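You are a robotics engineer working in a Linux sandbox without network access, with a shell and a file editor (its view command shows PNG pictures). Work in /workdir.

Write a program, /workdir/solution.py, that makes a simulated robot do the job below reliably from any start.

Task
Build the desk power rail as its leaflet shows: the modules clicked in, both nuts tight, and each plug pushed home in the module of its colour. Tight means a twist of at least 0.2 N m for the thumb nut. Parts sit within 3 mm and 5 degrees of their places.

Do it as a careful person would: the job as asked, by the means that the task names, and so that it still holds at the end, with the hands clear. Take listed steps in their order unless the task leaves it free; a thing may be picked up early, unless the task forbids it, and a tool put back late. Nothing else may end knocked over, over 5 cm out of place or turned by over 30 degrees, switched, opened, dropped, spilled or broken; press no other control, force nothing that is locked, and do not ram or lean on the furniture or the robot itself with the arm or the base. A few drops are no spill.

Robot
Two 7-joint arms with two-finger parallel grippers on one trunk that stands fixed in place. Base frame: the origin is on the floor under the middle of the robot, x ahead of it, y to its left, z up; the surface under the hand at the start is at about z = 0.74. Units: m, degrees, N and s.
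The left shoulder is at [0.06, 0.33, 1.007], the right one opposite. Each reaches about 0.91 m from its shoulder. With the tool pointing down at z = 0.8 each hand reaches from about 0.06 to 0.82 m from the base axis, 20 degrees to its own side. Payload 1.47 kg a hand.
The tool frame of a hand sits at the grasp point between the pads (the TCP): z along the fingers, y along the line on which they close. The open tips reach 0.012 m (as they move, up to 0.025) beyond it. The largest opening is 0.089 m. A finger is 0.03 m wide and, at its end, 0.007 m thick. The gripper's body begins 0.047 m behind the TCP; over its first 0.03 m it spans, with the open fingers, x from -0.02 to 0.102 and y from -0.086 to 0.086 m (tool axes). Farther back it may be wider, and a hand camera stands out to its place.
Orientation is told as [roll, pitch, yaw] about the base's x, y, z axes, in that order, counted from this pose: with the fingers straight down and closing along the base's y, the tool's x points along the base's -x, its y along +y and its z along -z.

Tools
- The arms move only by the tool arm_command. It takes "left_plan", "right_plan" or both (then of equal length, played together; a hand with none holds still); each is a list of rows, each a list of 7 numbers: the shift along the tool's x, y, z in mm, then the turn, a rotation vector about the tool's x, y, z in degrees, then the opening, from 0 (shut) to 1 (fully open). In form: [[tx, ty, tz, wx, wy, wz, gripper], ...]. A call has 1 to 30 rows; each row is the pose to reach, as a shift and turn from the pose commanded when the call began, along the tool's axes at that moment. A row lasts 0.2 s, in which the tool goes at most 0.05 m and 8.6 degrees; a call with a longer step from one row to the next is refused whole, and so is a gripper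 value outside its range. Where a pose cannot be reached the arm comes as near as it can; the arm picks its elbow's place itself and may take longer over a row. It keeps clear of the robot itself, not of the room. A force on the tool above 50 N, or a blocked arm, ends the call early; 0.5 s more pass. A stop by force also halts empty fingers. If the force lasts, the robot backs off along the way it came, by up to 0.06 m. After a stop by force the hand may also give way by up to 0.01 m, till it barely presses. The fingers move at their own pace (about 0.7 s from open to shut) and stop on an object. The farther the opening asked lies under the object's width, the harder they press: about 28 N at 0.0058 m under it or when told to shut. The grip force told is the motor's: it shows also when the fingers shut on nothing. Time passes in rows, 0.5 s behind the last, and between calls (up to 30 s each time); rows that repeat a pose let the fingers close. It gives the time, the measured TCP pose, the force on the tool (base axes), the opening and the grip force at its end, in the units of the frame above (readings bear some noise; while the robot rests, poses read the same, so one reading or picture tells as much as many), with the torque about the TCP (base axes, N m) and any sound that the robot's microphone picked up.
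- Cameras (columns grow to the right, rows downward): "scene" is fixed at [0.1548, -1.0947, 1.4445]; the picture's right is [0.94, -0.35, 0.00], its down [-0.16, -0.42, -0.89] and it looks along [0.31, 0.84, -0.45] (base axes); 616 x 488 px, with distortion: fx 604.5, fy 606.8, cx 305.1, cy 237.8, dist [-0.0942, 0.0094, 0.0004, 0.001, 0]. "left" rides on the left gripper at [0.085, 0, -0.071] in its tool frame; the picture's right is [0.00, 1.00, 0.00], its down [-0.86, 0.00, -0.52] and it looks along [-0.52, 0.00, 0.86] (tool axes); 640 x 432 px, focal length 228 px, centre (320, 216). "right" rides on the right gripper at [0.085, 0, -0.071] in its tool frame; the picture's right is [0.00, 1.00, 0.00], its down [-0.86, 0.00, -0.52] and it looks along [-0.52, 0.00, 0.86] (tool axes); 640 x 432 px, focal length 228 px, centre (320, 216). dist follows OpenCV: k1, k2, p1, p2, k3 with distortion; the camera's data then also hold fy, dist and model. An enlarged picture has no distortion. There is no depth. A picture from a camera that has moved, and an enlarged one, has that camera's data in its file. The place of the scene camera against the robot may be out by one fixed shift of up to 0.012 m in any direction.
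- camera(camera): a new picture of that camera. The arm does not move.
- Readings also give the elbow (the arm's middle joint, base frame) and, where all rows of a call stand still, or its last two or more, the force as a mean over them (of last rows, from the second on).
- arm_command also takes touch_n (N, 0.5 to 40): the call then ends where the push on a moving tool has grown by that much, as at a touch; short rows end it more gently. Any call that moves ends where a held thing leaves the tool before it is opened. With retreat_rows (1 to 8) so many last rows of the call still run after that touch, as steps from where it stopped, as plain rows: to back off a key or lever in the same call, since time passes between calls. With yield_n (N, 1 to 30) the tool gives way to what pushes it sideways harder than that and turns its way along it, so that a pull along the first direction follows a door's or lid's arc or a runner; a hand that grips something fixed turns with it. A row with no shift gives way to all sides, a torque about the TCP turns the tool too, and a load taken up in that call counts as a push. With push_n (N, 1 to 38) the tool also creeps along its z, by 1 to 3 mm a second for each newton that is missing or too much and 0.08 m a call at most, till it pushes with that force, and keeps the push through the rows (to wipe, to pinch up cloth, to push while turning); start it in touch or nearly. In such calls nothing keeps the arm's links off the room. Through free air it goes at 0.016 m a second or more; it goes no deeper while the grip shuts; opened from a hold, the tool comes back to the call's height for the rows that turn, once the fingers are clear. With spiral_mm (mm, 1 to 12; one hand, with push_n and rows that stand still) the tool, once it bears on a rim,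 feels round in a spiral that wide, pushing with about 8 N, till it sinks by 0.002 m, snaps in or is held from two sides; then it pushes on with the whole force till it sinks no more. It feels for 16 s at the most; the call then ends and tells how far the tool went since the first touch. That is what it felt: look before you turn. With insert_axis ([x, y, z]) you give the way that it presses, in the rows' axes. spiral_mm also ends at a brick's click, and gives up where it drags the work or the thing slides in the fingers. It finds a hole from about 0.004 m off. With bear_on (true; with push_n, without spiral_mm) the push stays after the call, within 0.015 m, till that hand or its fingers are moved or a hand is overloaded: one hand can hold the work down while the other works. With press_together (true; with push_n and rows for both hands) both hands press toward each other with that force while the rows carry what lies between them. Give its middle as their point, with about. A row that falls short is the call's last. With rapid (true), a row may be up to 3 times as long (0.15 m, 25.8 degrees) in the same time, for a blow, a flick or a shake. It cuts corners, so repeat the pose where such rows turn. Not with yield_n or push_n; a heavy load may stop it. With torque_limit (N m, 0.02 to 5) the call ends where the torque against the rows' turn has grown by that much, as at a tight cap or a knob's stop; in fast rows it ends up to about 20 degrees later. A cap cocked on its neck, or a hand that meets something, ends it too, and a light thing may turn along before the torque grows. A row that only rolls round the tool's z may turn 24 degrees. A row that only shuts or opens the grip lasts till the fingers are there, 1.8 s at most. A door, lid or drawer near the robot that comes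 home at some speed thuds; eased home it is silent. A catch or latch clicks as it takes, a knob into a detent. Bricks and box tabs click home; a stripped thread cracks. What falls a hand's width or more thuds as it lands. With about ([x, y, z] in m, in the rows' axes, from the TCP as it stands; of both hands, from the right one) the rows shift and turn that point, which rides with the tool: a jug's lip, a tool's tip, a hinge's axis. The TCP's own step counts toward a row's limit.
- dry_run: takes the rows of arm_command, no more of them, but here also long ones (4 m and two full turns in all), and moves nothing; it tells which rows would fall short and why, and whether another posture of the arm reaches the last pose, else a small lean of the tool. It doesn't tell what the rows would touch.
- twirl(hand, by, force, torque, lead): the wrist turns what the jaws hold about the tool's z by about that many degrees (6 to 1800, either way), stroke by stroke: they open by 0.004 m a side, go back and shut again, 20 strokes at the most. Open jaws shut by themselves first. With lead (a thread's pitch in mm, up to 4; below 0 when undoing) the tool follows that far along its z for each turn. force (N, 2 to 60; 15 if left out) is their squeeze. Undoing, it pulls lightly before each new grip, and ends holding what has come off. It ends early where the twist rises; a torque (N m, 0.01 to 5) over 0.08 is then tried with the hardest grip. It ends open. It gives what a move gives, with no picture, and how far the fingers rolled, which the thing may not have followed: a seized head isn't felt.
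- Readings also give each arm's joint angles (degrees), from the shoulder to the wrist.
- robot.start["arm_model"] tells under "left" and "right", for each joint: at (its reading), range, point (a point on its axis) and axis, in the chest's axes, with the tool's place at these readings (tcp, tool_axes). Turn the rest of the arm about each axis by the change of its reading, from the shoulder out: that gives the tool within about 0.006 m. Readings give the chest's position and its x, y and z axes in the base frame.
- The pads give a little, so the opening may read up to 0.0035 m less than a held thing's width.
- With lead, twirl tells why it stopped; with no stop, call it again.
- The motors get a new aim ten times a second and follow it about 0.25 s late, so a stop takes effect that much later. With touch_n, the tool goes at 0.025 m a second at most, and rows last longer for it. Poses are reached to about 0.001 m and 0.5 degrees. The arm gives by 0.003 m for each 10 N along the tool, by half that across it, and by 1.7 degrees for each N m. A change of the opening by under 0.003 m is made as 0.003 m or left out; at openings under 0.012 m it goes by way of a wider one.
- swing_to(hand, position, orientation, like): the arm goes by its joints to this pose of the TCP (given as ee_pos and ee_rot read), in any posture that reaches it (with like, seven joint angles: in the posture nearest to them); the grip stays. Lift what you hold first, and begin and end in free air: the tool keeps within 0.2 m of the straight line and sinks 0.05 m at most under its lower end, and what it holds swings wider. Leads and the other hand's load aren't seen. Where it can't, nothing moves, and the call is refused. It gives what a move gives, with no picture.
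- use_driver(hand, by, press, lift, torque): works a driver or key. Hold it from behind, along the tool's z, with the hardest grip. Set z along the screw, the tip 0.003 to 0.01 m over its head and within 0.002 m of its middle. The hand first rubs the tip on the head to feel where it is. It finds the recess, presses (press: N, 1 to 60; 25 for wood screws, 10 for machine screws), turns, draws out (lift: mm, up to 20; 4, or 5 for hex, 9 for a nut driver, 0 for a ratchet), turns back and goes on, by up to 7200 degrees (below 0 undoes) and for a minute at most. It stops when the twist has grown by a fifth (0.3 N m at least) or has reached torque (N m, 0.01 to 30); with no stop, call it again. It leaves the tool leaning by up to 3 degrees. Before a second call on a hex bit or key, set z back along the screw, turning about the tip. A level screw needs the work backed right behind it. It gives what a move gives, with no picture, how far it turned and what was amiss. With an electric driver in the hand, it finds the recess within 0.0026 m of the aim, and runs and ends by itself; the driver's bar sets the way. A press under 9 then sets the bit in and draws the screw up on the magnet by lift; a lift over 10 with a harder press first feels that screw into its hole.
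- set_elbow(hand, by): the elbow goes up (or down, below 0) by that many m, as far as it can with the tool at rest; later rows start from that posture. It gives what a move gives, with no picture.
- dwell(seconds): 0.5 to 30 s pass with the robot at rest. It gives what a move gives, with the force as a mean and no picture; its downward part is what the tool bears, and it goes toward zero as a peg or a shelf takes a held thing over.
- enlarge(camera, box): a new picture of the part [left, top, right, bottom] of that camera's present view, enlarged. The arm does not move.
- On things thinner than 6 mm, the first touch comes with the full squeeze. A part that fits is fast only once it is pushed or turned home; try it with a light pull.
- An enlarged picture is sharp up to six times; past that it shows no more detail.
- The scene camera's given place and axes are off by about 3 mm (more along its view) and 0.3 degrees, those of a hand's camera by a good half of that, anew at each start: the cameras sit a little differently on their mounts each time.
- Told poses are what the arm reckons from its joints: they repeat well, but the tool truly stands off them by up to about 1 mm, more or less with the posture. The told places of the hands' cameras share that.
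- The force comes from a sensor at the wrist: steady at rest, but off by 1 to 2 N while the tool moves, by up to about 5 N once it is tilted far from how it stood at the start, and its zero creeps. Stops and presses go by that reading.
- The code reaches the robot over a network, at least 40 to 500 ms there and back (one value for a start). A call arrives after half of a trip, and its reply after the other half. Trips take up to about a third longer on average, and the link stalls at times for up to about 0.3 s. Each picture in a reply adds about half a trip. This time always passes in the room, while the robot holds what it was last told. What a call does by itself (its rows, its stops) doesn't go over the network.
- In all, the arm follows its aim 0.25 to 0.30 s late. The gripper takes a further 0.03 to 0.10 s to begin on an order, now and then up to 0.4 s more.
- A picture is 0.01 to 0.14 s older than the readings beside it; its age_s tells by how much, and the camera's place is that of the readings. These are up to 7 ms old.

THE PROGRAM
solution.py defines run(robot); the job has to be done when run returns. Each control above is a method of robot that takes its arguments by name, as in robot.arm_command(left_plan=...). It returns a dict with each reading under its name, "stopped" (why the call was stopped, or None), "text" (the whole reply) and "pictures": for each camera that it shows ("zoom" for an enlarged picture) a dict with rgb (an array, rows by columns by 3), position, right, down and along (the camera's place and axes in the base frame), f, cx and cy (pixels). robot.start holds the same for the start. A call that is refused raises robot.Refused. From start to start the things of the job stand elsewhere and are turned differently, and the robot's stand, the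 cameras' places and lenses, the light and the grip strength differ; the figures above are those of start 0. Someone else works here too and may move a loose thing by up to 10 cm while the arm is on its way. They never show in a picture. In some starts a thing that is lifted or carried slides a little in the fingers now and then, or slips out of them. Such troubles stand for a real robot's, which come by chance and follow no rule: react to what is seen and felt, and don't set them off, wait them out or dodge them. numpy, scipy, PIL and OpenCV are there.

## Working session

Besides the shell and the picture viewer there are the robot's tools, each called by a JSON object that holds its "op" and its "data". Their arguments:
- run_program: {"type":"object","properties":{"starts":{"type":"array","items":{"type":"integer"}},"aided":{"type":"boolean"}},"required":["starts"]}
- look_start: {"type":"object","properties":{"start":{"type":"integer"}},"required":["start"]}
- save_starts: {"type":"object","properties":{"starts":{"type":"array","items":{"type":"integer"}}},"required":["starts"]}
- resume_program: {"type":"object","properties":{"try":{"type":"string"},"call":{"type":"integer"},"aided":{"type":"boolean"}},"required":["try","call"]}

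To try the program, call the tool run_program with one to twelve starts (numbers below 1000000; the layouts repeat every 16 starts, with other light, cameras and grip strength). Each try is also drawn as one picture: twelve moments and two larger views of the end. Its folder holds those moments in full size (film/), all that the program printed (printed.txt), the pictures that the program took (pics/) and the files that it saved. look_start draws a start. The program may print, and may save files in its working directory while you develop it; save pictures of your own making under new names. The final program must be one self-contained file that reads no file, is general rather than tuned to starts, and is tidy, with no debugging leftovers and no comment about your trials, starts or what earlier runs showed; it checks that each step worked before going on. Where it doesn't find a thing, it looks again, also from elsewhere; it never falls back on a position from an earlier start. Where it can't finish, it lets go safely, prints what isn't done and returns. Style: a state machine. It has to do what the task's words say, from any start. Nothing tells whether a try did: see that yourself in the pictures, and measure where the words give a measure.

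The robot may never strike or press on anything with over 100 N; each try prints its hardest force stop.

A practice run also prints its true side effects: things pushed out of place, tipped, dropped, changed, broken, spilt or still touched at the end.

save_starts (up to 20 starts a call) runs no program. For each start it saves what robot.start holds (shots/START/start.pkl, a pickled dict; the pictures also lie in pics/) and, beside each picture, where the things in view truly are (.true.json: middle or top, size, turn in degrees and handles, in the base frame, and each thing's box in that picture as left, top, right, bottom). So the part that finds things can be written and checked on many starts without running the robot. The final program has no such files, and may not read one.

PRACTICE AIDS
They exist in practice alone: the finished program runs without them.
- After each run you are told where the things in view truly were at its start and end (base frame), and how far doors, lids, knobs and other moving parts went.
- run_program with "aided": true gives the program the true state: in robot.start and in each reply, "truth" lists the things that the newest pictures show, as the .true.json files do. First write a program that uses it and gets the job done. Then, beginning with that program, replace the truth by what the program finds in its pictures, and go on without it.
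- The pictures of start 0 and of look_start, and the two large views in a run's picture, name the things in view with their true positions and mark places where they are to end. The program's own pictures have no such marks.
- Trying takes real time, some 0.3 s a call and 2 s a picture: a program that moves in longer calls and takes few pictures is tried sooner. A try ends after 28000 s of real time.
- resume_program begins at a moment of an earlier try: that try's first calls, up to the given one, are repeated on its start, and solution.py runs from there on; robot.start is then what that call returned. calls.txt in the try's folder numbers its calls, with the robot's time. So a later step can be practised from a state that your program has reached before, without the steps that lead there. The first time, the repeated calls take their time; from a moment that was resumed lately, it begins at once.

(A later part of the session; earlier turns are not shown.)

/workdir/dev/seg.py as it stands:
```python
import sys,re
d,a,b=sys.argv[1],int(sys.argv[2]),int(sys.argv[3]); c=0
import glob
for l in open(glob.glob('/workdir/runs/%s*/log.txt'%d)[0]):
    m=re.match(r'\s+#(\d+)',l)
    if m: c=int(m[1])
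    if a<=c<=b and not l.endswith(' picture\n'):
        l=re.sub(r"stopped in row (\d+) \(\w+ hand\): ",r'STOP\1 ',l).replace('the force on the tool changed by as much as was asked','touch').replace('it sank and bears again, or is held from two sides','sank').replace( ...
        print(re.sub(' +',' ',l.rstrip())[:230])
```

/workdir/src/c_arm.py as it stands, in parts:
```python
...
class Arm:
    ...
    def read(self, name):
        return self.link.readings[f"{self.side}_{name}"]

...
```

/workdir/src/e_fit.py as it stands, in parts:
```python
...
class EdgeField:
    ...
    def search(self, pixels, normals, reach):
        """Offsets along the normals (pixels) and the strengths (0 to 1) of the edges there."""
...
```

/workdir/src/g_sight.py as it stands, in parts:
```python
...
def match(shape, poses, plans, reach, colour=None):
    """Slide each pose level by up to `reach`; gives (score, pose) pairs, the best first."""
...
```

```bash
cd /workdir && cat > dev/t32.py <<'EOF'
import sys,glob,re
# back-outs and presses
for d in sorted(glob.glob('/workdir/runs/%s*/'%sys.argv[1])):
    L=open(d+'log.txt').read().split('\n'); B=[]
    for l in L:
        m=re.match(r'([A-Z_]+) (.*?)\s+call (\d+)',l)
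        if m: B.append([m[1],m[2],int(m[3]),[]])
        elif B: B[-1][3].append(l)
    def sr(b): return [re.sub(' +',' ',l.split('r[')[0][13:]) for l in b[3] if 'sight_rail' in l][-1:]
    def calls(b):
        o=[]
        for l in b[3]:
            m=re.match(r'\s+#(\d+) t\d+ \w (\w+) (\{.*?\})? ?\[\s*([-\d.]+)\s+([-\d.]+)\s+([-\d.]+)\s*\] (\[.*?\]) F (\[.*?\])',l)
            if m: o.append('%s(%s %s %s)%s'%((re.search(r"_n': ([\d.]+)",m[3] or '') or [0,'-'])[1],m[4],m[5],m[6],'*' if 'snap' in l else ''))
        return ' '.join(o)
    for i,b in enumerate(B[:-2]):
        if b[0]=='INSERT' and B[i+1][0]=='ALIGN' and 'module' in b[1]:
            print(d[-8:-1],b[1],b[2],'before',sr(B[i-1]),'after',sr(B[i+1])); print('    ',calls(b)); print('    ',calls(B[i+2]))
        if b[0]=='PRESS' and 'press' in sys.argv:
            print(d[-8:-1],'PRESS',b[1],b[2],[l.strip() for l in B[i-1][3] if 'offset_from' in l],[l.strip() for l in B[i+1][3] if 'offset_from' in l]); print('    ',calls(b))
EOF
python3 dev/t32.py 014 press | cut -c1-260
```

```text
start35 blank module 252 before ['0.63 off [0.4 0.3 0.3] '] after ['0.66 off [0.7 0.9 0.4] ']
     5(530.7 20.8 804.7) 8(531.4 19.5 801.2) 15(531.4 19.4 801.2) 22(531.4 19.4 801.2) 2(531.5 19.3 801.2) -(531.8 19.8 847.2)
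     5(530.4 21.2 805.) 8(531.1 20.5 803.7) 15(531.1 20.4 803.5) 22(531.2 20. 800.2)* 2(531.2 20.1 800.2) -(530.9 20.3 799.1) -(530.7 20.7 843.7)
start36 usb module 275 before ['0.61 off [ 1.3 -2.4 0.9] '] after ['0.07 off [-0.4 -0.4 -0. ] ']
     5(531. -103.1 801.3) 8(531.1 -103.1 801.2) 15(531.1 -103.1 801.2) 22(531.1 -102.9 801.1) 2(530.6 -102.7 800.8)* -(531.2 -102.9 848.7)
     -(530.4 -98.4 847.2) -(530.4 -98.3 892.5) -(530.4 -98.7 937.6)
start38 PRESS video stick 797 ['offset_from_seat [-0.9 -0.1  2.8] r[-0.2  4.7  0.1]'] ['offset_from_seat [-0.6  0.2  0. ] r[-0.1  0.3  0.3]']
     -(531.9 -239.5 873.9) 4(531.6 -238.8 855.9) 10(532.2 -238.3 855.6) 22(532.7 -236.4 855.3) 28(532.1 -235.8 854.8) 2(532.5 -236.2 854.9) -(532.5 -236. 899.1)
start40 PRESS video module 459 ['offset_from_seat [1.  0.  4.3] r[0.2 0.3 0. ]'] []
     -(531.1 -35.3 833.6) 4(531. -34.7 819.3) 10(531.1 -34.2 819.2) 22(531.4 -34.3 819.) 28(531.3 -34.1 819.) 33(530.7 -34.9 815.3)*
start41 PRESS first white socket module 93 ['offset_from_seat [1.6 0.2 1.8] r[ 0.8 -0.5 -0.1]'] ['offset_from_seat [1.4 0.4 0.9] r[ 0.8 -1.1 -0. ]']
     -(530.2 55.6 830.4) 4(531. 56.2 817.6) 10(530.9 55.8 817.4) 22(531.2 52.6 816.5) 28(531.2 52.6 816.4) 2(531.5 53. 817.1) -(531.2 53.1 862.1)
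start41 second white socket module 121 before ['0.62 off [1. 0.3 0.5] '] after ['0.61 off [1.5 1.3 0.8] ']
     5(530.4 13.7 804.7) 8(531.8 12.4 801.6) 15(531.8 12.5 801.3) 22(531.9 12.5 800.3) 2(531.8 11.7 800.4) -(531.6 12.2 846.1)
     5(531.8 14.1 807.) 8(531.8 13.9 804.9) 15(531.6 13.2 803.2) 22(531.5 13.3 799.7)* 2(531.5 13.3 799.7) -(531.5 13.2 798.6) -(531.6 13.2 843.8)
start41 phone module 327 before ['0.41 off [ 1.7 -1.9 1.1] '] after ['0.63 off [1.7 1.3 1.2] ']
     5(532.4 -127.6 802.7) 8(532.5 -127.6 802.6) 15(532.6 -127.6 802.6) 22(532.6 -127.6 802.6) 2(532.7 -127.8 802.6) -(532.4 -127.9 847.8)
     5(531.9 -123.7 806.5) 8(531.9 -124.1 806.2) 15(532. -124.5 803.6) 22(532.3 -124.5 802.)* 2(532.2 -124.6 802.) -(532. -124.8 800.7) -(532.3 -123.9 846.5)
start41 PRESS red charger 683 ['offset_from_seat [-0.2  1.1  3.6] r[ 0.3 -0.1  0.1]'] ['offset_from_seat [-0.3  1.2 -0.2] r[ 0.5 -0.2 -0.1]']
     -(531.2 -37. 866.1) 4(531.4 -36.2 852.) 10(531.3 -35.4 851.7) 22(531.5 -34.1 851.8) 28(531.5 -33.6 851.6) 33(531.2 -33.6 851.5) 38(531.3 -35.4 847.5)* 2(531.3 -35.5 847.9) -(531.1 -35.2 892.4)
start41 PRESS video stick 808 ['offset_from_seat [-0.6  0.8  2.8] r[-0.5  3.5 -0.2]'] ['offset_from_seat [-0.2  1.  -0.4] r[-0.3 -0.2  0.1]']
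     -(532.3 -188.6 872.7) 4(531.9 -188.2 854.9) 10(532.7 -187.1 854.9) 22(532.8 -185.8 854.2) 28(532.4 -185.5 853.9) 2(532.4 -185.3 854.1) -(532. -185.6 898.5)
start42 PRESS network module 463 ['offset_from_seat [0.5 0.4 4.1] r[ 1.   0.2 -0.4]'] ['offset_from_seat [0.  0.6 0.5] r[ 1.3  0.3 -0.3]']
     -(581.6 -88.9 834.3) 4(582.1 -88.5 819.3) 10(582.2 -88.2 819.2) 22(582.3 -88. 819.1) 28(582.2 -88. 819.1) 33(582.6 -88.2 815.2)* 2(582.8 -88. 815.3) -(582.8 -87.8 860.8)
start43 red socket module 157 before ['0.78 off [0.7 0.5 0.5] '] after ['0.76 off [0.5 0.8 0.6] ']
     5(530.2 67.1 805.5) 8(530.9 66. 800.7) 15(531. 66. 800.6) 22(531.3 66.4 800.) 2(531.3 66. 800.2) -(531.4 66.8 846.7)
     5(530.4 67.4 805.7) 8(530.5 67.3 804.5) 15(530.7 67.3 803.6) 22(530.4 67. 799.4)* 2(530.4 67. 799.4) -(529.6 67.3 798.3) -(529.5 67.1 843.9)
start43 audio module 489 before ['0.69 off [1. 0.7 0.8] '] after ['0.66 off [0.5 0.6 0.6] ']
     5(530. -70.2 806.3) 8(531. -71.8 802.) 15(530.9 -71.9 801.8) 22(531.1 -71.8 801.8) 2(530.9 -71.9 802.) -(530.3 -71.8 847.1)
     5(530.7 -70. 808.6) 8(530.5 -70.2 807.9) 15(530.8 -70.6 804.9) 22(530.9 -70.5 800.4)* 2(530.8 -70.5 800.4) -(530.8 -70.2 800.3) -(530.1 -71.2 845.6)
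start44 second white socket module 203 before ['0.68 off [ 0.4 -2.1 0.2] '] after ['0.44 off [-0.6 -1.3 0.1] ']
     5(530.5 61.1 802.) 8(530.6 61. 802.) 15(530.7 61.1 802.) 22(530.8 61.1 801.9) 2(530.8 61.1 801.9) -(530.5 60.7 849.3)
     5(530.4 63.2 807.2) 8(531.2 62.7 806.9) 15(531.5 62.7 806.7) 22(531.6 63. 805.9) 28(531.5 62.9 805.8) 33(531.4 62.8 805.5) 38(531.4 62.5 802.8) 2(531.7 62.2 802.9) -(531.7 62.2 802.8) -(531.5 62.1 848.)
start44 PRESS second white socket module 229 ['offset_from_seat [ 0.3 -0.7  6.3] r[-0.1 -1.9  0.5]'] ['offset_from_seat [0.8 1.1 6.4] r[ 0.1 -2.   0. ]']
     -(529.6 61.1 836.9) 4(530.2 61.2 822.3) 10(529.8 58.9 821.7) 22(529.6 56.5 821.8) 28(529.6 56.6 821.4) 33(529.6 56.4 821.3) 38(530. 56.1 821.2) 38(529.9 56.6 821.2) 2(530.1 56.6 822.8) -(529.8 57. 867.1)
start44 PRESS second white socket module 244 ['offset_from_seat [0.8 1.1 6.4] r[ 0.1 -2.   0. ]'] ['offset_from_seat [2.  0.9 6.1] r[ 0.2 -2.1 -0. ]']
     -(531.6 60.6 837.1) 4(531. 60.7 822.8) 10(531.6 57.5 821.5) 22(531.9 55.7 821.7) 28(531.9 55.6 821.6) 33(531.9 55.4 821.5) 38(531.8 55.2 821.4) 38(531.8 55.7 821.4) 2(532.3 55. 822.8) -(531.9 55. 867.2)
start44 PRESS second white socket module 287 ['offset_from_seat [-1.1  0.6  5.7] r[ 0.5 -0.5 -0.1]'] ['offset_from_seat [-1.1  0.7  5.7] r[ 0.5 -0.5 -0.2]']
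     -(530.6 61.8 836.8) 4(530.6 61.6 821.7) 10(530.9 60.8 821.6) 22(530.8 58.9 820.7) 28(530.7 58. 821.3) 2(530.2 57.6 821.6) -(530.7 57.9 866.6)
start44 PRESS second white socket module 299 ['offset_from_seat [-1.1  0.7  5.7] r[ 0.5 -0.5 -0.2]'] ['offset_from_seat [-1.3  0.7  5.9] r[ 0.4 -0.4 -0.2]']
     -(531.2 61.2 836.1) 4(530.6 61.9 821.8) 10(530.8 60.8 821.4) 22(531. 59.5 821.7) 28(530.8 58.8 821.4) 2(530.6 58.8 821.6) -(530.9 58.7 866.4)
start44 PRESS red socket module 342 ['offset_from_seat [2.2 0.3 4.4] r[ 0.3 -2.  -0.1]'] ['offset_from_seat [-0.4 -0.3  9.1] r[ 0.6  2.8 -0.1]']
     -(531.5 13. 834.7) 4(531.3 13. 821.5) 10(531.4 10.2 820.5) 22(531.4 7.1 820.6) 28(531.4 7. 820.5) 33(531.4 6.8 820.4) 38(531.3 6.9 820.3) 38(531.2 7.2 820.4) 2(531.5 5.8 821.3) -(531.2 4.4 866.)
start44 PRESS red socket module 357 ['offset_from_seat [-0.4 -0.3  9.1] r[ 0.6  2.8 -0.1]'] ['offset_from_seat [-0.2 -0.6 11.3] r[ 0.3  0.3 -0.2]']
     -(530.6 14.3 839.8) 4(530.2 14.6 821.4) 10(530.5 11.3 820.7) 22(530.7 9.5 821.) 28(530.7 8.7 820.6) 33(530.7 8.6 820.5) 38(530.6 8.8 820.4) 38(530.6 9.1 820.4) 2(530.9 8.6 821.5) -(530.9 8.3 865.8)
start44 red socket module 387 before ['0.47 off [0.9 1.8 0.3] '] after ['0.46 off [1.1 1.7 0.3] ']
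     5(531.7 14.7 813.7) 8(531.6 14.6 812.) 2(531.4 14.6 812.) -(531.5 14.7 848.3)
     5(531.4 14.6 813.6) 8(531.4 14.2 811.8) 2(531.3 14.2 811.9) -(531.5 14.6 848.7)
start44 red socket module 396 before ['0.46 off [1.1 1.7 0.3] '] after ['0.43 off [1. 1.5 0.2] ']
     5(531.4 14.6 813.6) 8(531.4 14.2 811.8) 2(531.3 14.2 811.9) -(531.5 14.6 848.7)
     5(531.7 13.7 804.6)* 8(531.8 13.6 804.6) 15(531.7 13.6 804.5) 22(531.6 13.6 804.4) 2(531.6 13.6 804.3) -(531.4 13.8 803.1) -(531.9 13.5 848.9)
start45 blank module 218 before ['0.68 off [ 0.6 -1.1 0.9] '] after ['0.66 off [ 0.8 -1.5 0.9] ']
     5(529.8 -80.7 802.7) 8(531.1 -82.4 800.2) 15(531.2 -82.5 800.2) 22(531.2 -82.5 800.2) 2(531.2 -82.6 799.9) -(531.1 -82.9 846.5)
     5(530.8 -80.2 806.) 8(530.6 -80.2 804.1) 15(530.7 -80.9 802.6) 22(530.8 -80.9 798.2)* 2(530.8 -80.9 798.2) -(530.6 -80.9 797.3) -(530.4 -81.4 842.1)
start45 PRESS audio module 460 ['offset_from_seat [-0.1  0.  -1.2] r[0.1 3.7 0. ]'] ['offset_from_seat [1.3 0.  0.1] r[ 0.1 -2.4 -0.1]']
     -(529.4 -163.9 827.6) 4(529.2 -163.6 816.2) 10(529.5 -163.1 816.) 22(529.6 -162.3 814.8)* 28(529.8 -162.5 814.7) 2(529.9 -162.5 814.9) -(529.8 -162.9 859.1)
start46 first white socket module 134 before ['0.78 off [ 0.5 -0.3 0.2] '] after ['0.78 off [1. 0.4 0.3] ']
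     5(529.9 103.7 812.7) 8(531.2 102.4 808.3) 15(531.3 102.4 808.2) 22(531.3 102.5 808.2) 2(531.3 102.1 808.4) -(531.4 102.8 854.)
     5(530.3 105.6 812.4) 8(531.2 105.2 811.1) 15(531. 105.1 810.8) 22(530.9 105. 806.4)* 2(531. 105. 806.4) -(531. 105. 806.3) -(531.4 105.4 849.9)
start46 second white socket module 172 before ['0.74 off [0.8 0.3 0.3] '] after ['0.44 off [1.2 0.5 0.4] ']
     5(530. 59.4 804.6) 8(531.3 58.3 800.8) 15(531.3 58.4 800.7) 22(531.2 58.9 799.8) 2(531.3 58.6 800.) -(531.5 59.3 845.6)
     5(530.7 60.9 809.2) 8(531.4 60.4 804.2) 15(531.4 60.5 804.) 22(531.5 60.4 804.) 28(531. 60.4 803.7)* 2(531. 60.4 803.8) -(530.7 60.8 801.9) -(530.9 60.6 846.8)
start46 PRESS second white socket module 196 ['offset_from_seat [-0.3 -0.3  4.9] r[ 0.5 -1.   0.2]'] ['offset_from_seat [-0.5 -0.5  5. ] r[ 0.1 -0.9  0.1]']
     -(529.5 61.7 834.7) 4(530.2 61.5 821.7) 10(530.1 61. 821.5) 22(530.3 58.9 821.6) 28(530.3 58.8 821.7) 2(530.4 58.7 822.) -(531. 58.7 866.9)
start46 PRESS second white socket module 208 ['offset_from_seat [-0.5 -0.5  5. ] r[ 0.1 -0.9  0.1]'] ['offset_from_seat [-0.2  0.4  4.5] r[-0.2 -0.9 -0.1]']
     -(530.1 61.8 834.6) 4(530.6 61.6 821.8) 10(530.6 61.1 821.6) 22(531.2 59.3 820.4) 28(531.1 59.1 820.8) 2(531.1 58.8 821.6) -(531.1 58.2 866.8)
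start46 PRESS red socket module 252 ['offset_from_seat [1.3 0.7 4.2] r[ 0.5 -1.6 -0.2]'] ['offset_from_seat [3.8 0.9 3.1] r[ 0.2 -4.9 -0.2]']
     -(531.7 14.5 834.) 4(531.5 14.9 821.7) 10(531.6 12.2 821.) 22(531.8 9.8 820.9) 28(531.8 9.6 820.8) 33(531.7 9.8 820.8) 38(531.7 9.8 820.7) 38(531.7 10.1 820.7) 2(532.2 11.1 821.5) -(531.5 10.4 866.6)
start47 red socket module 167 before ['0.72 off [-0.2 0. -0.5] '] after ['0.73 off [-0.2 -0.1 -0.8] ']
     5(529.8 64.3 807.1) 8(530.5 63.1 802.6) 15(530.6 63.1 802.5) 22(530.6 63.4 802.1) 2(530.6 63.2 802.) -(530.4 63.3 849.)
     5(530.3 64.5 810.2) 8(530.1 63.9 808.5) 15(530.2 63.5 801.8)* 22(530.3 63.6 801.5) 2(530.3 63.4 801.5) -(530.3 63.4 801.5) -(530.9 63.5 846.6)
```

```bash
cd /workdir && for a in "43 782 810" "47 760 788"; do set -- $a; python3 dev/seg.py 014_start$1 $2 $3 | cut -c1-170 | sed 's/ J \[[^]]*\]//' | grep -v height_over; done; grep -m3 -A0 "examine usb stick" runs/014_start43/log.txt;  grep -m3 "examine video stick" runs/014_start47/log.txt
```

```text
 #783 t1873 l arm9 [645.9 385.4 895.2] [0.0,15.1,-179.9] F [-0.1,-0.6,0.5] gap 88.4
 located [709.8 304.7 785.3] tilt 0 head -90 True
PLAN usb stick call 784 t1873 real 3919
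 move usb stick left final w18 lean 0>0 goal [529.3 6.2 789.8] r[ -0. -0. -90.]
PICK usb stick call 784 t1873 real 3922
 #785 t1880 l arm16 [709.9 304.1 854.3] [-0.2,-0.1,90.1] F [-0.1,-0.1,0.0] gap 31.9
 fit pick 0.69 moved [0.3 0.3 0. ] 0.1 deg
 #787 t1882 l arm4 [710.1 304.8 834.3] [0.0,-0.2,90.0] F [-0.3,-0.2,0.8] gap 31.9
 #788 t1884 l arm6 {T: 5} [710.7 304.9 809.9] [-0.1,-0.2,90.0] F [-0.2,-0.4,0.6] gap 31.9
 #789 t1885 l arm1 [710.2 304.5 809.5] [0.1,0.0,89.9] F [0.1,0.1,0.8] gap 18.0
 #790 t1887 l arm5 [709.9 304.4 832.2] [0.0,0.0,89.9] F [0.2,-0.4,0.3] gap 18.0
ALIGN usb stick call 790 t1887 real 3936
 #791 t1894 l arm30 [528.7 6.6 859.9] [0.1,0.0,89.9] F [0.1,-0.5,0.5] gap 18.0
 held_pose 0.67 shift(tool) [ 0.4 -0. 3.2] r[-0. -9.7 -0. ]
 sight_rail 0.74 off [0.8 0.2 0.8] r[0. 0. 0.2]
 #793 t1896 l arm4 [529.7 7.8 852. ] [0.2,9.5,90.0] F [0.2,-0.2,0.4] gap 18.0
 held_pose 0.74 shift(tool) [-0.2 -0. -0.2] r[-0. 0.4 -0. ]
 sight_rail 0.71 off [0.5 0.2 0.7] r[ 0. -0. 0.2]
 #795 t1900 l arm2 [529.4 7. 848.2] [0.2,9.4,90.0] F [0.2,-0.1,0.5] gap 18.0
INSERT usb stick call 795 t1900 real 3966
 #796 t1901 l arm5 {T: 5} [529.9 6.6 833. ] [0.2,9.4,89.9] F [0.2,0.1,0.8] gap 18.0 ['STOP5 touch']
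 #797 t1903 l arm5 {P: 8} [529.8 6.5 832.9] [0.1,9.5,89.9] F [-1.1,1.3,7.2] gap 18.0
 #798 t1905 l arm5 {P: 15} [530. 6.2 832.8] [0.1,9.5,89.9] F [-4.4,3.6,15.2] gap 18.0
 #799 t1907 l arm5 {P: 22} [530.1 6.2 832.6] [-0.1,9.7,89.7] F [-7.2,4.5,23.0] gap 18.0
 #800 t1909 l arm5 {P: 28} [530.1 6.2 832.3] [-0.4,10.0,89.7] F [-6.2,3.6,27.4] gap 18.0
 #801 t1910 l arm5 {P: 33} [530.4 7.2 820.6] [-0.7,10.2,89.7] F [-2.1,1.5,24.1] gap 18.0
 #802 t1912 l arm5 {P: 2} [530.3 7.3 820.9] [0.1,9.4,89.9] F [-0.1,0.4,2.7] gap 18.0
 #803 t1913 l arm1 [530.4 7.2 820. ] [0.2,9.4,89.9] F [0.2,-0.2,0.5] gap 25.5
 #804 t1915 l arm6 [530.2 6.9 865.5] [0.1,9.5,89.9] F [-0.1,-0.3,0.2] gap 25.5
VERIFY usb stick call 804 t1915 real 4014
 #805 t1920 l arm17 [465.2 86. 907.7] [-0.1,15.1,-179.9] F [0.0,-0.5,0.6] gap 25.5
 #806 t1921 l arm1 [465.5 85.8 907.9] [-0.2,15.1,180.0] F [-0.1,-0.7,0.5] gap 88.4
 #808 t1924 l arm9 [465.1 -74.4 907.3] [-0.2,15.0,180.0] F [-0.2,-0.3,0.5] gap 88.4
 sight_rail 0.55 off [0.5 0.2 1.1] r[-0. -0. 0.3]
 offset_from_seat None
SURVEY usb stick call 809 t1924 real 4022
 #810 t1930 l arm17 [ 590.2 69.2 1006.3] [0.1,15.1,-89.8] F [-0.3,-0.4,0.6] gap 88.4
 located [709.7 194.8 792.9] tilt 0 head -90 True
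PLAN video stick call 760 t2089 real 4133
 move video stick left final w26 lean 0>0 goal [529.5 -85.2 790.7] r[ -0. -0. -89.9]
PICK video stick call 760 t2089 real 4136
 #761 t2097 l arm16 [709.3 197.4 859.8] [-0.1,0.0,89.8] F [0.4,-0.3,0.1] gap 39.6
 fit pick 0.70 moved [ 0. -0.3 -0.1] 0.3 deg
 #763 t2100 l arm4 [709.8 198.4 839. ] [0.1,-0.4,90.2] F [0.4,-0.4,0.6] gap 39.6
 #764 t2103 l arm6 {T: 5} [709.8 198.2 813.9] [0.1,-0.4,90.2] F [0.3,0.0,0.3] gap 39.6
 #765 t2105 l arm1 [709.7 198. 814.4] [0.0,-0.4,90.2] F [0.2,-0.1,0.2] gap 26.0
 #766 t2107 l arm5 [709.7 197.8 835.9] [0.0,-0.4,90.2] F [0.1,0.0,-0.7] gap 26.0
ALIGN video stick call 766 t2107 real 4151
 #767 t2114 l arm30 [528.7 -81.3 864.4] [0.0,0.0,90.3] F [0.3,-0.2,-0.2] gap 26.0
 held_pose 0.72 shift(tool) [-1.7 0.1 2.2] r[ 0. -0.2 0. ]
 sight_rail 0.51 off [ 0.1 0.2 -0.7] r[-0. -0. 0.2]
 #769 t2118 l arm3 [529.2 -82.3 854.3] [-0.1,0.4,90.2] F [-0.2,-0.5,0.1] gap 26.0
 held_pose 0.79 shift(tool) [-0.1 0. -0. ] r[-0. 0.1 0. ]
 sight_rail 0.54 off [ 0.2 0.1 -0.1] r[-0. 0. 0.1]
 #771 t2121 l arm2 [529.2 -83. 850.4] [-0.1,0.0,90.2] F [0.5,0.3,0.2] gap 26.0
INSERT video stick call 771 t2121 real 4175
 #772 t2123 l arm5 {T: 5} [530.1 -83.4 836.4] [0.0,0.0,90.2] F [0.5,0.2,1.2] gap 26.0 ['STOP5 touch']
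 #773 t2125 l arm5 {P: 8} [530.2 -83.8 836.4] [-0.1,0.1,90.2] F [-1.2,1.5,7.8] gap 26.0
 #774 t2127 l arm5 {P: 15} [530.1 -84.1 836.2] [0.0,0.2,90.1] F [-3.6,4.6,15.6] gap 26.0
 #775 t2130 l arm5 {P: 22} [530.1 -84.2 836.1] [-0.2,0.4,90.1] F [-3.9,5.5,21.8] gap 26.0
 #776 t2132 l arm5 {P: 28} [530.2 -84.3 835.9] [-0.4,0.5,90.1] F [-4.3,6.9,28.2] gap 26.0
 #777 t2134 l arm5 {P: 33} [530.1 -84.5 835.5] [-0.7,0.9,90.1] F [-4.1,5.0,31.8] gap 26.0
 #778 t2136 l arm5 {P: 38} [530.1 -86.1 831.1] [-0.9,1.4,90.0] F [-3.2,2.5,34.0] gap 26.0
 #779 t2138 l arm5 {P: 38} [530. -86.6 826.8] [-1.1,1.5,90.1] F [-1.5,1.2,34.3] gap 26.0
 #780 t2140 l arm5 {P: 2} [530.4 -87.2 826.7] [-0.2,0.1,90.2] F [1.7,0.9,3.1] gap 26.0
 #781 t2142 l arm1 [530.2 -87. 825.6] [-0.1,0.1,90.2] F [0.2,-0.4,-0.1] gap 34.0
 #782 t2144 l arm6 [530. -86.7 870.8] [-0.1,0.1,90.2] F [-0.1,0.0,0.5] gap 34.0
VERIFY video stick call 782 t2144 real 4233
 #783 t2149 l arm19 [360.7 420.9 999.6] [0.2,-0.1,-179.9] F [0.4,-0.3,0.0] gap 34.0
 #784 t2153 r arm13 [ 465.2 -164.4 916.6] [-0.2,15.3,-179.8] F [-0.1,-0.7,0.7] gap 88.3
 #786 t2157 r arm9 [465. -4.8 916.6] [-0.2,15.3,-179.8] F [0.0,-0.5,0.8] gap 88.3
 sight_rail 0.43 off [ 0.5 -0.2 0.5] r[-0. 0. -0.]
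 offset_from_seat None
SURVEY video stick call 787 t2157 real 4244
 #788 t2164 r arm17 [ 521.6 15.6 1010.8] [-0.2,15.1,90.1] F [0.1,-0.6,0.3] gap 88.3
```

```bash
cd /workdir; ls; wc -l src/*.py; cat src/j_job.py
```

```text
dev
pics
runs
shots
solution.py
src
start0
tools_truth.py
view
    86 src/a_geom.py
    66 src/b_kin.py
   256 src/c_arm.py
   147 src/d_shape.py
   106 src/e_fit.py
   144 src/f_kit.py
   305 src/g_sight.py
   241 src/h_bench.py
   264 src/i_plan.py
   473 src/j_job.py
  2088 total


# ------------------------------------------------------------ the state machine

SETBACKS_PER_PART, MOVES_PER_PART, TRIES_PER_MOVE = 10, 14, 4
SQUEEZE, NUT_TORQUE, FIRM_PUSHES = 8 * MM, 0.3, (22, 28, 33, 38, 38)
SNAPPING = ("module", "plug")


class State(enum.Enum):
    PREPARE = "park the arms and calibrate the hand cameras"
    FIND_RAIL = "find the rail"
    SURVEY = "look over the bench for the loose parts"
    CHOOSE = "take up the leaflet's next step"
    LOCATE = "look closely at the part"
    PLAN = "choose a grasp and where the part goes"
    PICK = "take the part"
    SET_DOWN = "set the part on the table for a better grasp"
    ALIGN = "line the part up over its seat"
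    INSERT = "put the part in"
    PRESS = "press the part home with the finger tips"
    TIGHTEN = "screw a nut tight"
    VERIFY = "see that the part sits in its place"
    RECOVER = "free the hand after a setback"
    FINISH = "clear the hands and report"
    DONE = "done"


class Job:
    """Builds the rail; each state is the method of its name and returns the next state."""

    def __init__(self, robot):
        self.link, self.bench = Link(robot), Bench()
        self.arms = [Arm(self.link, side) for side in HANDS]
        self.planner = Planner(self.bench, self.arms)
        self.arm, self.part, self.move = self.arms[0], None, None
        self.bench_changed = False
        self.setbacks = self.moves = self.tries = self.presses = 0
        self.bias, self.seat, self.trouble = 0.0, None, None

    def run(self, state=State.PREPARE):
        while state is not State.DONE:
            try:
                state = getattr(self, state.name.lower())()
            except Setback as setback:
                self.trouble = f"could not {state.value}: {setback}"
                self.setbacks += 1
                self.planner.whim = min(0.3 * (self.setbacks - 1), 1.2)
                state = State.RECOVER if self.setbacks < SETBACKS_PER_PART + 4 else State.FINISH

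    # Helpers of the states

    def travel(self, arm, goal, gap=None):
        """Bring an arm's tool to a pose, with the other arm parked, and there have this opening."""
        if arm is not self.arm:
            self.travel(self.arm, self.arm.home)
            self.arm = arm
        if gap is not None:
            arm.opening = min(arm.opening, gap)
        load = self.move if arm.holding else None
        rows = None if arm.awry and not load else self.planner.route(arm, goal, load)
        if rows is None:
            arm.withdraw(max(0.96 - arm.aim[2, 3], 0.01) * Z)
            arm.withdraw(min(0.5 - arm.aim[0, 3], -0.01) * X)
            arm.swing(arm.home)
            rows = self.planner.route(arm, goal, load)
        if rows is None:
            raise Setback("there is no way to the pose")
        arm.arrive(rows)
        if gap is not None:
            arm.set_opening(gap)

    def jitter(self):
        """A level shift that makes a second look differ from the first."""
        return 0.06 * (self.planner.vary(3) - self.planner.whim / 2) * [1, 1, 0]

    def look_from(self, arm, eye, yaw):
        """Bring an arm's camera as near to a place as it reaches, with the hand turned about this way."""
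        eye, tools, costs = eye + self.jitter(), [], []
        inward = unit((arm.chain.shoulder - eye) * [1, 1, 0])
        for extra, back in itertools.product((0, 15, -15, 30, -30), (0, 0.04, 0.08, 0.12)):
            R = hand_down(yaw + extra, 15)
            tools.append(pose(eye + back * inward - R @ arm.mount[:3, 3], R))
            costs.append(abs(extra) / 25 + 12 * back)
        self.travel(arm, tools[np.argmin(self.planner.strain(arm, np.array(tools), 0) + costs)], FULL_GAP)

    def look_at(self, places):
        """Two close pictures of each place."""
        pictures = []
        for place in places:
            arm, tools = self.planner.viewpoints(place)
            for tool in tools:
                self.travel(arm, tool, FULL_GAP)
                pictures.append(arm.close_up(place, 0.16))
        return pictures

    def look_at_part(self, part, T):
        ends = (-0.16, 0.16) if part.kind == "fascia" else (0,)
        return self.look_at([apply(T, part.shape.middle + end * X) for end in ends])

    def gripping(self):
        return abs(self.arm.gap - self.move.width) < 4 * MM

    def see_load(self, also=None):
        """Measure anew how the part sits in the fingers, in a picture that may also show a place."""
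        arm, part = self.arm, self.move.part
        middle = apply(arm.tool @ inverse(self.move.hold), part.shape.middle)
        if part.kind == "fascia":
            picture = arm.picture()
        else:
            picture = arm.close_up(middle if also is None else 0.6 * middle + 0.4 * also, 0.06 + 1.6 * part.shape.radius)
        if not self.gripping():
            raise Dropped("the part slipped from the fingers")
        score, T = held_pose(part, self.move.hold, picture)
        if score > 0.2:
            self.move = self.move._replace(hold=inverse(T) @ picture.tool)
        return score > 0.2, picture

    def let_go(self):
        """Open the fingers a little and draw them off the part."""
        arm = self.arm
        arm.holding, self.move.part.delivered = False, self.move.final
        arm.set_opening(self.move.width + (8 if self.move.final else 12) * MM)
        arm.withdraw(HOVER * way_out(arm.aim))

    def height_over_seat(self):
        return ((self.arm.tool @ inverse(self.move.hold))[2, 3] - self.seat[2, 3]) / MM

    def inside(self, height):
        """Whether the part has found its way in, at this height (mm) over its seat."""
        return height + self.part.shape.bounds[0, 2] / MM < FITTINGS[self.part.kind].inside

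    def snapped(self):
        """Whether the part has been heard to snap in since it was taken up."""
        self.part.fast |= self.link.snapped and self.part.kind in SNAPPING
        return self.part.fast

    def sink(self):
        """Lower the part until it bears on something; tells whether it has found its way in."""
        for _ in range(3):
            self.arm.feel(-(self.height_over_seat() + 1.5) * MM * Z, 5)
            if self.inside(self.height_over_seat()):
                return True
            self.arm.push(8)
            if self.arm.force[2] > 6:
                break
        return self.inside(self.height_over_seat())

    def back_out(self, bias):
        """Lift the part off its seat, to be lined up anew and this much (mm) farther along the rail."""
        self.arm.unload()
        self.tries, self.bias = self.tries + 1, self.bias + bias
        if self.tries >= TRIES_PER_MOVE:
            raise Setback(f"the {self.part.name} does not go in")
        if self.part.kind == "plug" and not self.part.sure_of_way:
            self.move = self.move._replace(hold=HALF_TURN @ self.move.hold)
        rise = FITTINGS[self.part.kind].entry + 16 - self.height_over_seat()
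        self.arm.play(self.arm.path(shifted(self.arm.aim, rise * MM * Z), step=8 * MM))
        return State.ALIGN

    def screw_down(self, nut, degrees):
        """Turn a nut that sits on its stud until it is tight; tells whether it is."""
        tips = np.append(nut.pose[:2, 3], self.bench.seat(nut)[2, 3] + 9 * MM)
        arm, tool = self.planner.upright(tips, 37 * MM, range(0, 360, 45), self.arm)
        self.travel(arm, shifted(tool, 25 * MM * Z), 37 * MM)
        if arm.feel(-25 * MM * Z, 6):
            raise Setback("the fingers met something beside the nut")
        for _ in range(6):
            tight = arm.twirl(degrees, lead=1.0, torque=NUT_TORQUE)
            level = pose(tool[:3, 3], align(arm.aim[:3, 2], -Z) @ arm.aim[:3, :3])
            arm.set_opening(37 * MM)
            arm.line(shifted(level, HOVER * Z if tight else 0))
            if tight:
                return True
        raise Setback("the nut does not come tight")

    # The states

    def prepare(self):
        for arm in self.arms:
            arm.swing(arm.home)
        for arm in self.arms:
            for x, y in ((0.32, 0.10), (0.30, 0.25), (0.34, 0.0)):
                self.travel(arm, pose([x, arm.sign * y, 0.86], hand_down(180, 10)), FULL_GAP)
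                if arm.calibrate():
                    break
        return State.FIND_RAIL

    def find_rail(self):
        for x, y in ((0.55, 0), (0.55, -0.15), (0.55, 0.15), (0.48, 0)):
            self.look_from(self.arms[y <= 0], np.array([x, y, 1.15]), 180)
            score, rail = find_rail(self.arm.picture())
            if score > 0.25:
                self.bench.rail = rail
                pictures = self.look_at(apply(rail, [[0.13, 0, 0.01], [-0.13, 0, 0.01]]))
                rail, score = fit(NESTED_RAIL, rail, pictures, WIDE + WIDE[2:] + FINE, (20, 20, 10, 0.05, 0.05, 5))
                self.bench.rail = rail if score > 0.3 else None
                if score > 0.3:
                    return State.SURVEY
        raise Setback("the rail is not to be seen")

    def survey(self):
        bench, pictures = self.bench, []
        for arm in sorted(self.arms, key=lambda arm: arm is not self.arm):
            views = []
            for out in (0.07, 0.21, 0.35, 0.48):
                eye = np.array([0.59, bench.rail[1, 3] + arm.sign * out, 1.1])
                self.look_from(arm, eye, -90 * arm.sign)
                views.append(arm.picture((320, 135), 1.6))
            if not arm.balance.any():
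                arm.balance[:] = bench.white_balance(views)
            pictures += views
        for part in bench.parts:
            if part.delivered:
                continue
            if part.kind == "fascia":
                near = bench.rail @ pose([0, 0.1, 0]) if part.pose is None else part.pose
                score, T = bench.find_fascia(pictures, near)
                part.pose = T if score > 0.2 else None
            elif part.pose is not None and not bench.still_there(part, pictures):
                part.forget()
            if part.kind == "plug" and part.pose is None:
                part.pose = bench.in_holder(part, pictures)
        bench.find_missing(pictures)
        self.bench_changed = False
        return State.CHOOSE

    def choose(self):
        waiting = [part for part in self.bench.parts if not part.placed]
        if not waiting:
            return State.FINISH
        part = waiting[0]
        if part is not self.part:
            self.part, self.planner.whim, self.link.snapped = part, 0.0, False
            self.setbacks = self.moves = self.presses = 0
        if part.delivered:
            return State.VERIFY
        twins = [twin for twin in waiting if twin.looks == part.looks and twin.pose is not None]
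        if not twins:
            self.bench_changed = True
            raise Setback(f"the {part.name} is not to be seen")
        if part.pose is None or not self.moves:
            twin = min(twins, key=lambda twin: (twin.middle - self.bench.rail[:3, 3]) @ self.bench.rail[:3, 0])
            part.pose, twin.pose, part.last_seen, twin.last_seen = twin.pose, part.pose, twin.last_seen, part.last_seen
        return State.LOCATE

    def locate(self):
        bench, part = self.bench, self.part
        pictures, place = self.look_at_part(part, part.pose), part.middle
        if part.kind == "fascia":
            T, score = fit(FASCIA, part.pose, pictures, WIDE + FINE, screens=bench.screens(place, part, span=0.3))
            seen, rail = bench.sight_rail(bench.rail[:3, 3], pictures, [(FASCIA, T)], reach=0.25)
            T = bench.rail @ inverse(rail) @ T if seen > 0.25 else T
        else:
            T = bench.in_holder(part, pictures) if part.kind == "plug" else None
            part.sure_of_way = T is not None
            score, T = (1.0, T) if T is not None else bench.examine(part, place, pictures)
        if score < 0.27:
            bench.decoys.append((part.looks, place))
            part.forget()
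            self.bench_changed = True
            raise Setback(f"the {part.name} is not where it was seen")
        if part.label:
            labelled = right_way_round(part, T, pictures)
            part.sure_of_way, T = labelled is not None, T if labelled is None else labelled
        elif part.kind == "plug":
            T = min(T, T @ HALF_TURN, key=lambda way: apart(way, part.pose)[1])
        part.pose = tidy(part, T)
        for other in self.neighbours(part):
            score, T = bench.examine(other, other.middle, pictures, reach=8 * MM, good=0.4)
            if score > 0.4:
                other.pose = tidy(other, T)
        return State.PLAN

    def neighbours(self, part):
        """The loose parts that lie close enough to get in the fingers' way, the nearest first."""
        loose = [other for other in self.bench.parts if other is not part and other.pose is not None
                 and not other.placed and other.kind not in ("plug", "fascia")]
        ranked = sorted(((np.linalg.norm(other.middle - part.middle), other) for other in loose), key=first)
        return [other for distance, other in ranked if distance < 75 * MM]

    def plan(self):
        self.moves += 1
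        if self.moves > MOVES_PER_PART:
            self.trouble = f"the {self.part.name} could not be brought to its place"
            return State.FINISH
        self.move = self.planner.next_move(self.part, self.part.sure_of_way or not self.part.label)
        for other in self.neighbours(self.part):
            self.move = self.move or self.planner.next_move(other, False)
        if self.move is None:
            raise Setback(f"there is no room to grasp the {self.part.name}")
        return State.PICK

    def pick(self):
        part, arm, hold, width, opening = self.move[:5]
        grasp = part.pose @ hold
        self.travel(arm, shifted(grasp, HOVER * way_out(grasp)), opening)
        picture = arm.picture() if part.kind == "fascia" else arm.close_up(part.middle, 0.11)
        screens = self.bench.screens(part.middle, part, span=part.shape.radius + 0.06)
        leeway = (0.01 if part.kind == "fascia" else 2, 2, 0.7, 0.7, 0.7, 2)
        axes = part.pose[:3, :3] if part.kind == "fascia" else np.eye(3)
        T, score = fit(part.shape, part.pose, [picture], NEAR, leeway, screens, axes)
        if score < 0.2 or apart(T, part.pose)[0] > 4 * MM:
            raise Setback(f"the {part.name} has moved")
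        part.pose, grasp = T, T @ hold
        arm.line(shifted(grasp, 25 * MM * way_out(grasp)))
        if arm.feel(grasp[:3, 3] - arm.aim[:3, 3], 5) and apart(arm.tool, grasp)[0] > 2.5 * MM:
            self.bench_changed = self.setbacks > 0
            raise Setback("the fingers met something")
        self.move = self.move._replace(hold=pose((inverse(T) @ arm.tool)[:3, 3], hold[:3, :3]))
        arm.set_opening(width - SQUEEZE)
        if not self.gripping():
            arm.set_opening(max(opening, arm.gap + 6 * MM))
            raise Setback(f"the fingers missed the {part.name}")
        arm.holding, self.tries, self.bias = True, 0, 0.4 * (part.kind == "module")
        self.move = self.move._replace(hold=centred(self.move.hold, hold))
        arm.play(arm.path(shifted(arm.aim, 22 * MM * Z), step=8 * MM))
        return State.ALIGN if self.move.final else State.SET_DOWN

    def set_down(self):
        arm, part = self.arm, self.move.part
        self.travel(arm, shifted(self.move.goal @ self.move.hold, 25 * MM * Z))
        self.see_load()
        drop = part.shape.lowest(arm.tool @ inverse(self.move.hold)) - part.shape.lowest(self.move.goal)
        arm.feel(-(drop + 6 * MM) * Z, 3)
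        if not self.gripping():
            raise Dropped("the part slipped from the fingers")
        part.pose = lying_flat(part.shape, arm.tool @ inverse(self.move.hold), [part.shape.lowest(self.move.goal)])
        self.let_go()
        return State.SURVEY if self.bench_changed else State.CHOOSE

    def align(self):
        arm, part, bench = self.arm, self.part, self.bench
        fitting, goal = FITTINGS[part.kind], self.move.goal
        self.travel(arm, shifted(goal @ self.move.hold, (fitting.entry + 16) * MM * Z))
        for height in (fitting.entry + 4, fitting.entry):
            seen, picture = self.see_load(goal[:3, 3])
            load = picture.tool @ inverse(self.move.hold)
            score, rail = bench.sight_rail(goal[:3, 3], [picture], [(part.shape, load)], 0.01 if part.kind == "fascia" else 2.0)
            if not seen or score < 0.15:
                raise Setback("the part or its seat is not to be made out")
            seat = rail @ inverse(bench.rail) @ goal
            if part.kind == "nut":
                seat = pose(seat[:3, 3], align(load[:3, 2], Z) @ load[:3, :3])
            tool = shifted(seat, self.bias * MM * rail[:3, 0]) @ self.move.hold
            if bench.room(part).clearance(hand_boxes(self.move.width), [bench.rail @ inverse(rail) @ tool])[0] < -0.5 * MM:
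                raise Setback("the part has shifted too far in the fingers")
            arm.line(shifted(tool, height * MM * Z))
        self.seat = seat
        return State.INSERT

    def insert(self):
        arm, part, hold = self.arm, self.part, self.move.hold
        spirals = [] if part.kind == "module" else [2.5, 5]
        while not self.sink():
            if not spirals:
                return self.back_out(1.0 * (part.kind == "module"))
            arm.spiral(spirals.pop(0))
            arm.play(arm.path(pose((arm.tool @ inverse(hold))[:3, 3], self.seat[:3, :3]) @ hold))
        if part.kind in SNAPPING:
            arm.push(8)
            arm.push(15)
            floor = 2.5 if part.kind == "module" else -2.0
            aground = self.height_over_seat() < floor
            for force in FIRM_PUSHES:
                arm.push(force)
                if self.snapped() or self.height_over_seat() < floor:
                    break
            if part.kind == "module" and not part.fast and (aground or self.height_over_seat() > 6):
                return self.back_out(-1.2 * aground)
        arm.unload()
        part.pose = arm.tool @ inverse(hold)
        self.let_go()
        return State.TIGHTEN if part.kind == "nut" else State.VERIFY

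    def press(self):
        part = self.part
        self.presses += 1
        wide = part.kind == "module" and part.shape.bounds[1, 0] > 20 * MM
        top = apply(part.pose, [0, 0, part.shape.boxes[:2 if part.kind == "module" else 1, 1, 2].max()])
        arm, tool = self.planner.upright(top, 28 * MM * wide, (90, -90), self.arm)
        self.travel(arm, shifted(tool, 15 * MM * Z), 28 * MM * wide)
        if arm.feel(-19 * MM * Z):
            for force in (10, *FIRM_PUSHES):
                arm.push(force)
                if self.snapped() and force > 25:
                    break
            arm.unload()
        arm.withdraw(HOVER * Z)
        return State.VERIFY

    def tighten(self):
        self.presses += 1
        self.part.fast = self.screw_down(self.part, 1800)
        for nut in self.bench.parts:
            if nut.kind == "nut" and nut.placed:
                self.screw_down(nut, 180)
        return State.VERIFY

    def verify(self):
        bench, part = self.bench, self.part
        offset = bench.offset_from_seat(part, self.look_at_part(part, bench.seat(part)))
        seat, fast, pressed_twice = bench.seat(part), self.snapped(), self.presses > 1
        straight = offset is not None and np.linalg.norm(offset[:2, 3]) < 2.8 * MM and angle(offset[:3, 2], Z) < 4.5
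        height = offset[2, 3] / MM if straight else np.inf
        home = height < FITTINGS[part.kind].home
        if fast:
            part.placed = home or offset is None or pressed_twice
        elif part.kind in SNAPPING:
            part.placed = pressed_twice and height < 0.8
        else:
            part.placed = home and part.kind != "nut"
        if part.placed:
            part.pose = pose([*part.pose[:2, 3], seat[2, 3]], seat[:3, :3]) if part.kind == "nut" else seat
            return State.SURVEY if self.bench_changed else State.CHOOSE
        part.pose = seat if offset is None else seat @ offset
        if part.kind == "nut" and (fast or self.inside(height)):
            return State.TIGHTEN
        if part.kind in SNAPPING and (fast or self.inside(height) and not pressed_twice):
            return State.PRESS
        part.delivered, self.presses = False, 0
        if offset is None and part.kind != "fascia":
            part.forget()
        return State.SURVEY if offset is None else State.LOCATE

    def recover(self):
        arm, move = self.arm, self.move
        arm.aim = pose(arm.tool[:3, 3], arm.aim[:3, :3]) if apart(arm.tool, arm.aim)[1] < 2 else arm.tool
        if arm.holding and not self.gripping():
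            part = move.part
            part.pose, arm.holding, self.bench_changed = arm.tool @ inverse(move.hold), False, True
            part.delivered = move.final and np.linalg.norm((part.pose - move.goal)[:2, 3]) < 10 * MM
            if not part.delivered and part.kind != "fascia":
                part.forget()
        elif arm.holding and move.final and self.snapped():
            self.let_go()
        elif arm.holding:
            arm.withdraw(30 * MM * Z)
            self.see_load()
            move = self.planner.put_away(self.move) if self.setbacks < SETBACKS_PER_PART + 2 else None
            if move is None:
                return State.FINISH
            self.move = move
            return State.SET_DOWN
        if arm.aim[2, 3] < 0.95:
            arm.withdraw(HOVER * way_out(arm.aim))
        if self.setbacks >= SETBACKS_PER_PART:
            return State.FINISH
        if self.bench.rail is None:
            return State.PREPARE
        return State.SURVEY if self.part is None or self.bench_changed and not self.part.delivered else State.CHOOSE

    def finish(self):
        try:
            if self.arm.holding:
                self.arm.feel(-0.2 * Z)
                self.let_go()
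            self.travel(self.arm, self.arm.home)
        except Setback as setback:
            print(f"The hand could not be parked: {setback}")
        missing = [part.name for part in self.bench.parts if not part.placed]
        print(f"Not done ({self.trouble}): {', '.join(missing)}." if missing else "The power rail is built.")
        return State.DONE


def centred(hold, planned):
    """A hold after the closing fingers have brought the part to their middle."""
    closing = planned[:3, 1]
    return shifted(hold, closing * (closing @ (planned - hold)[:3, 3]))


def run(robot):
    Job(robot).run()
```

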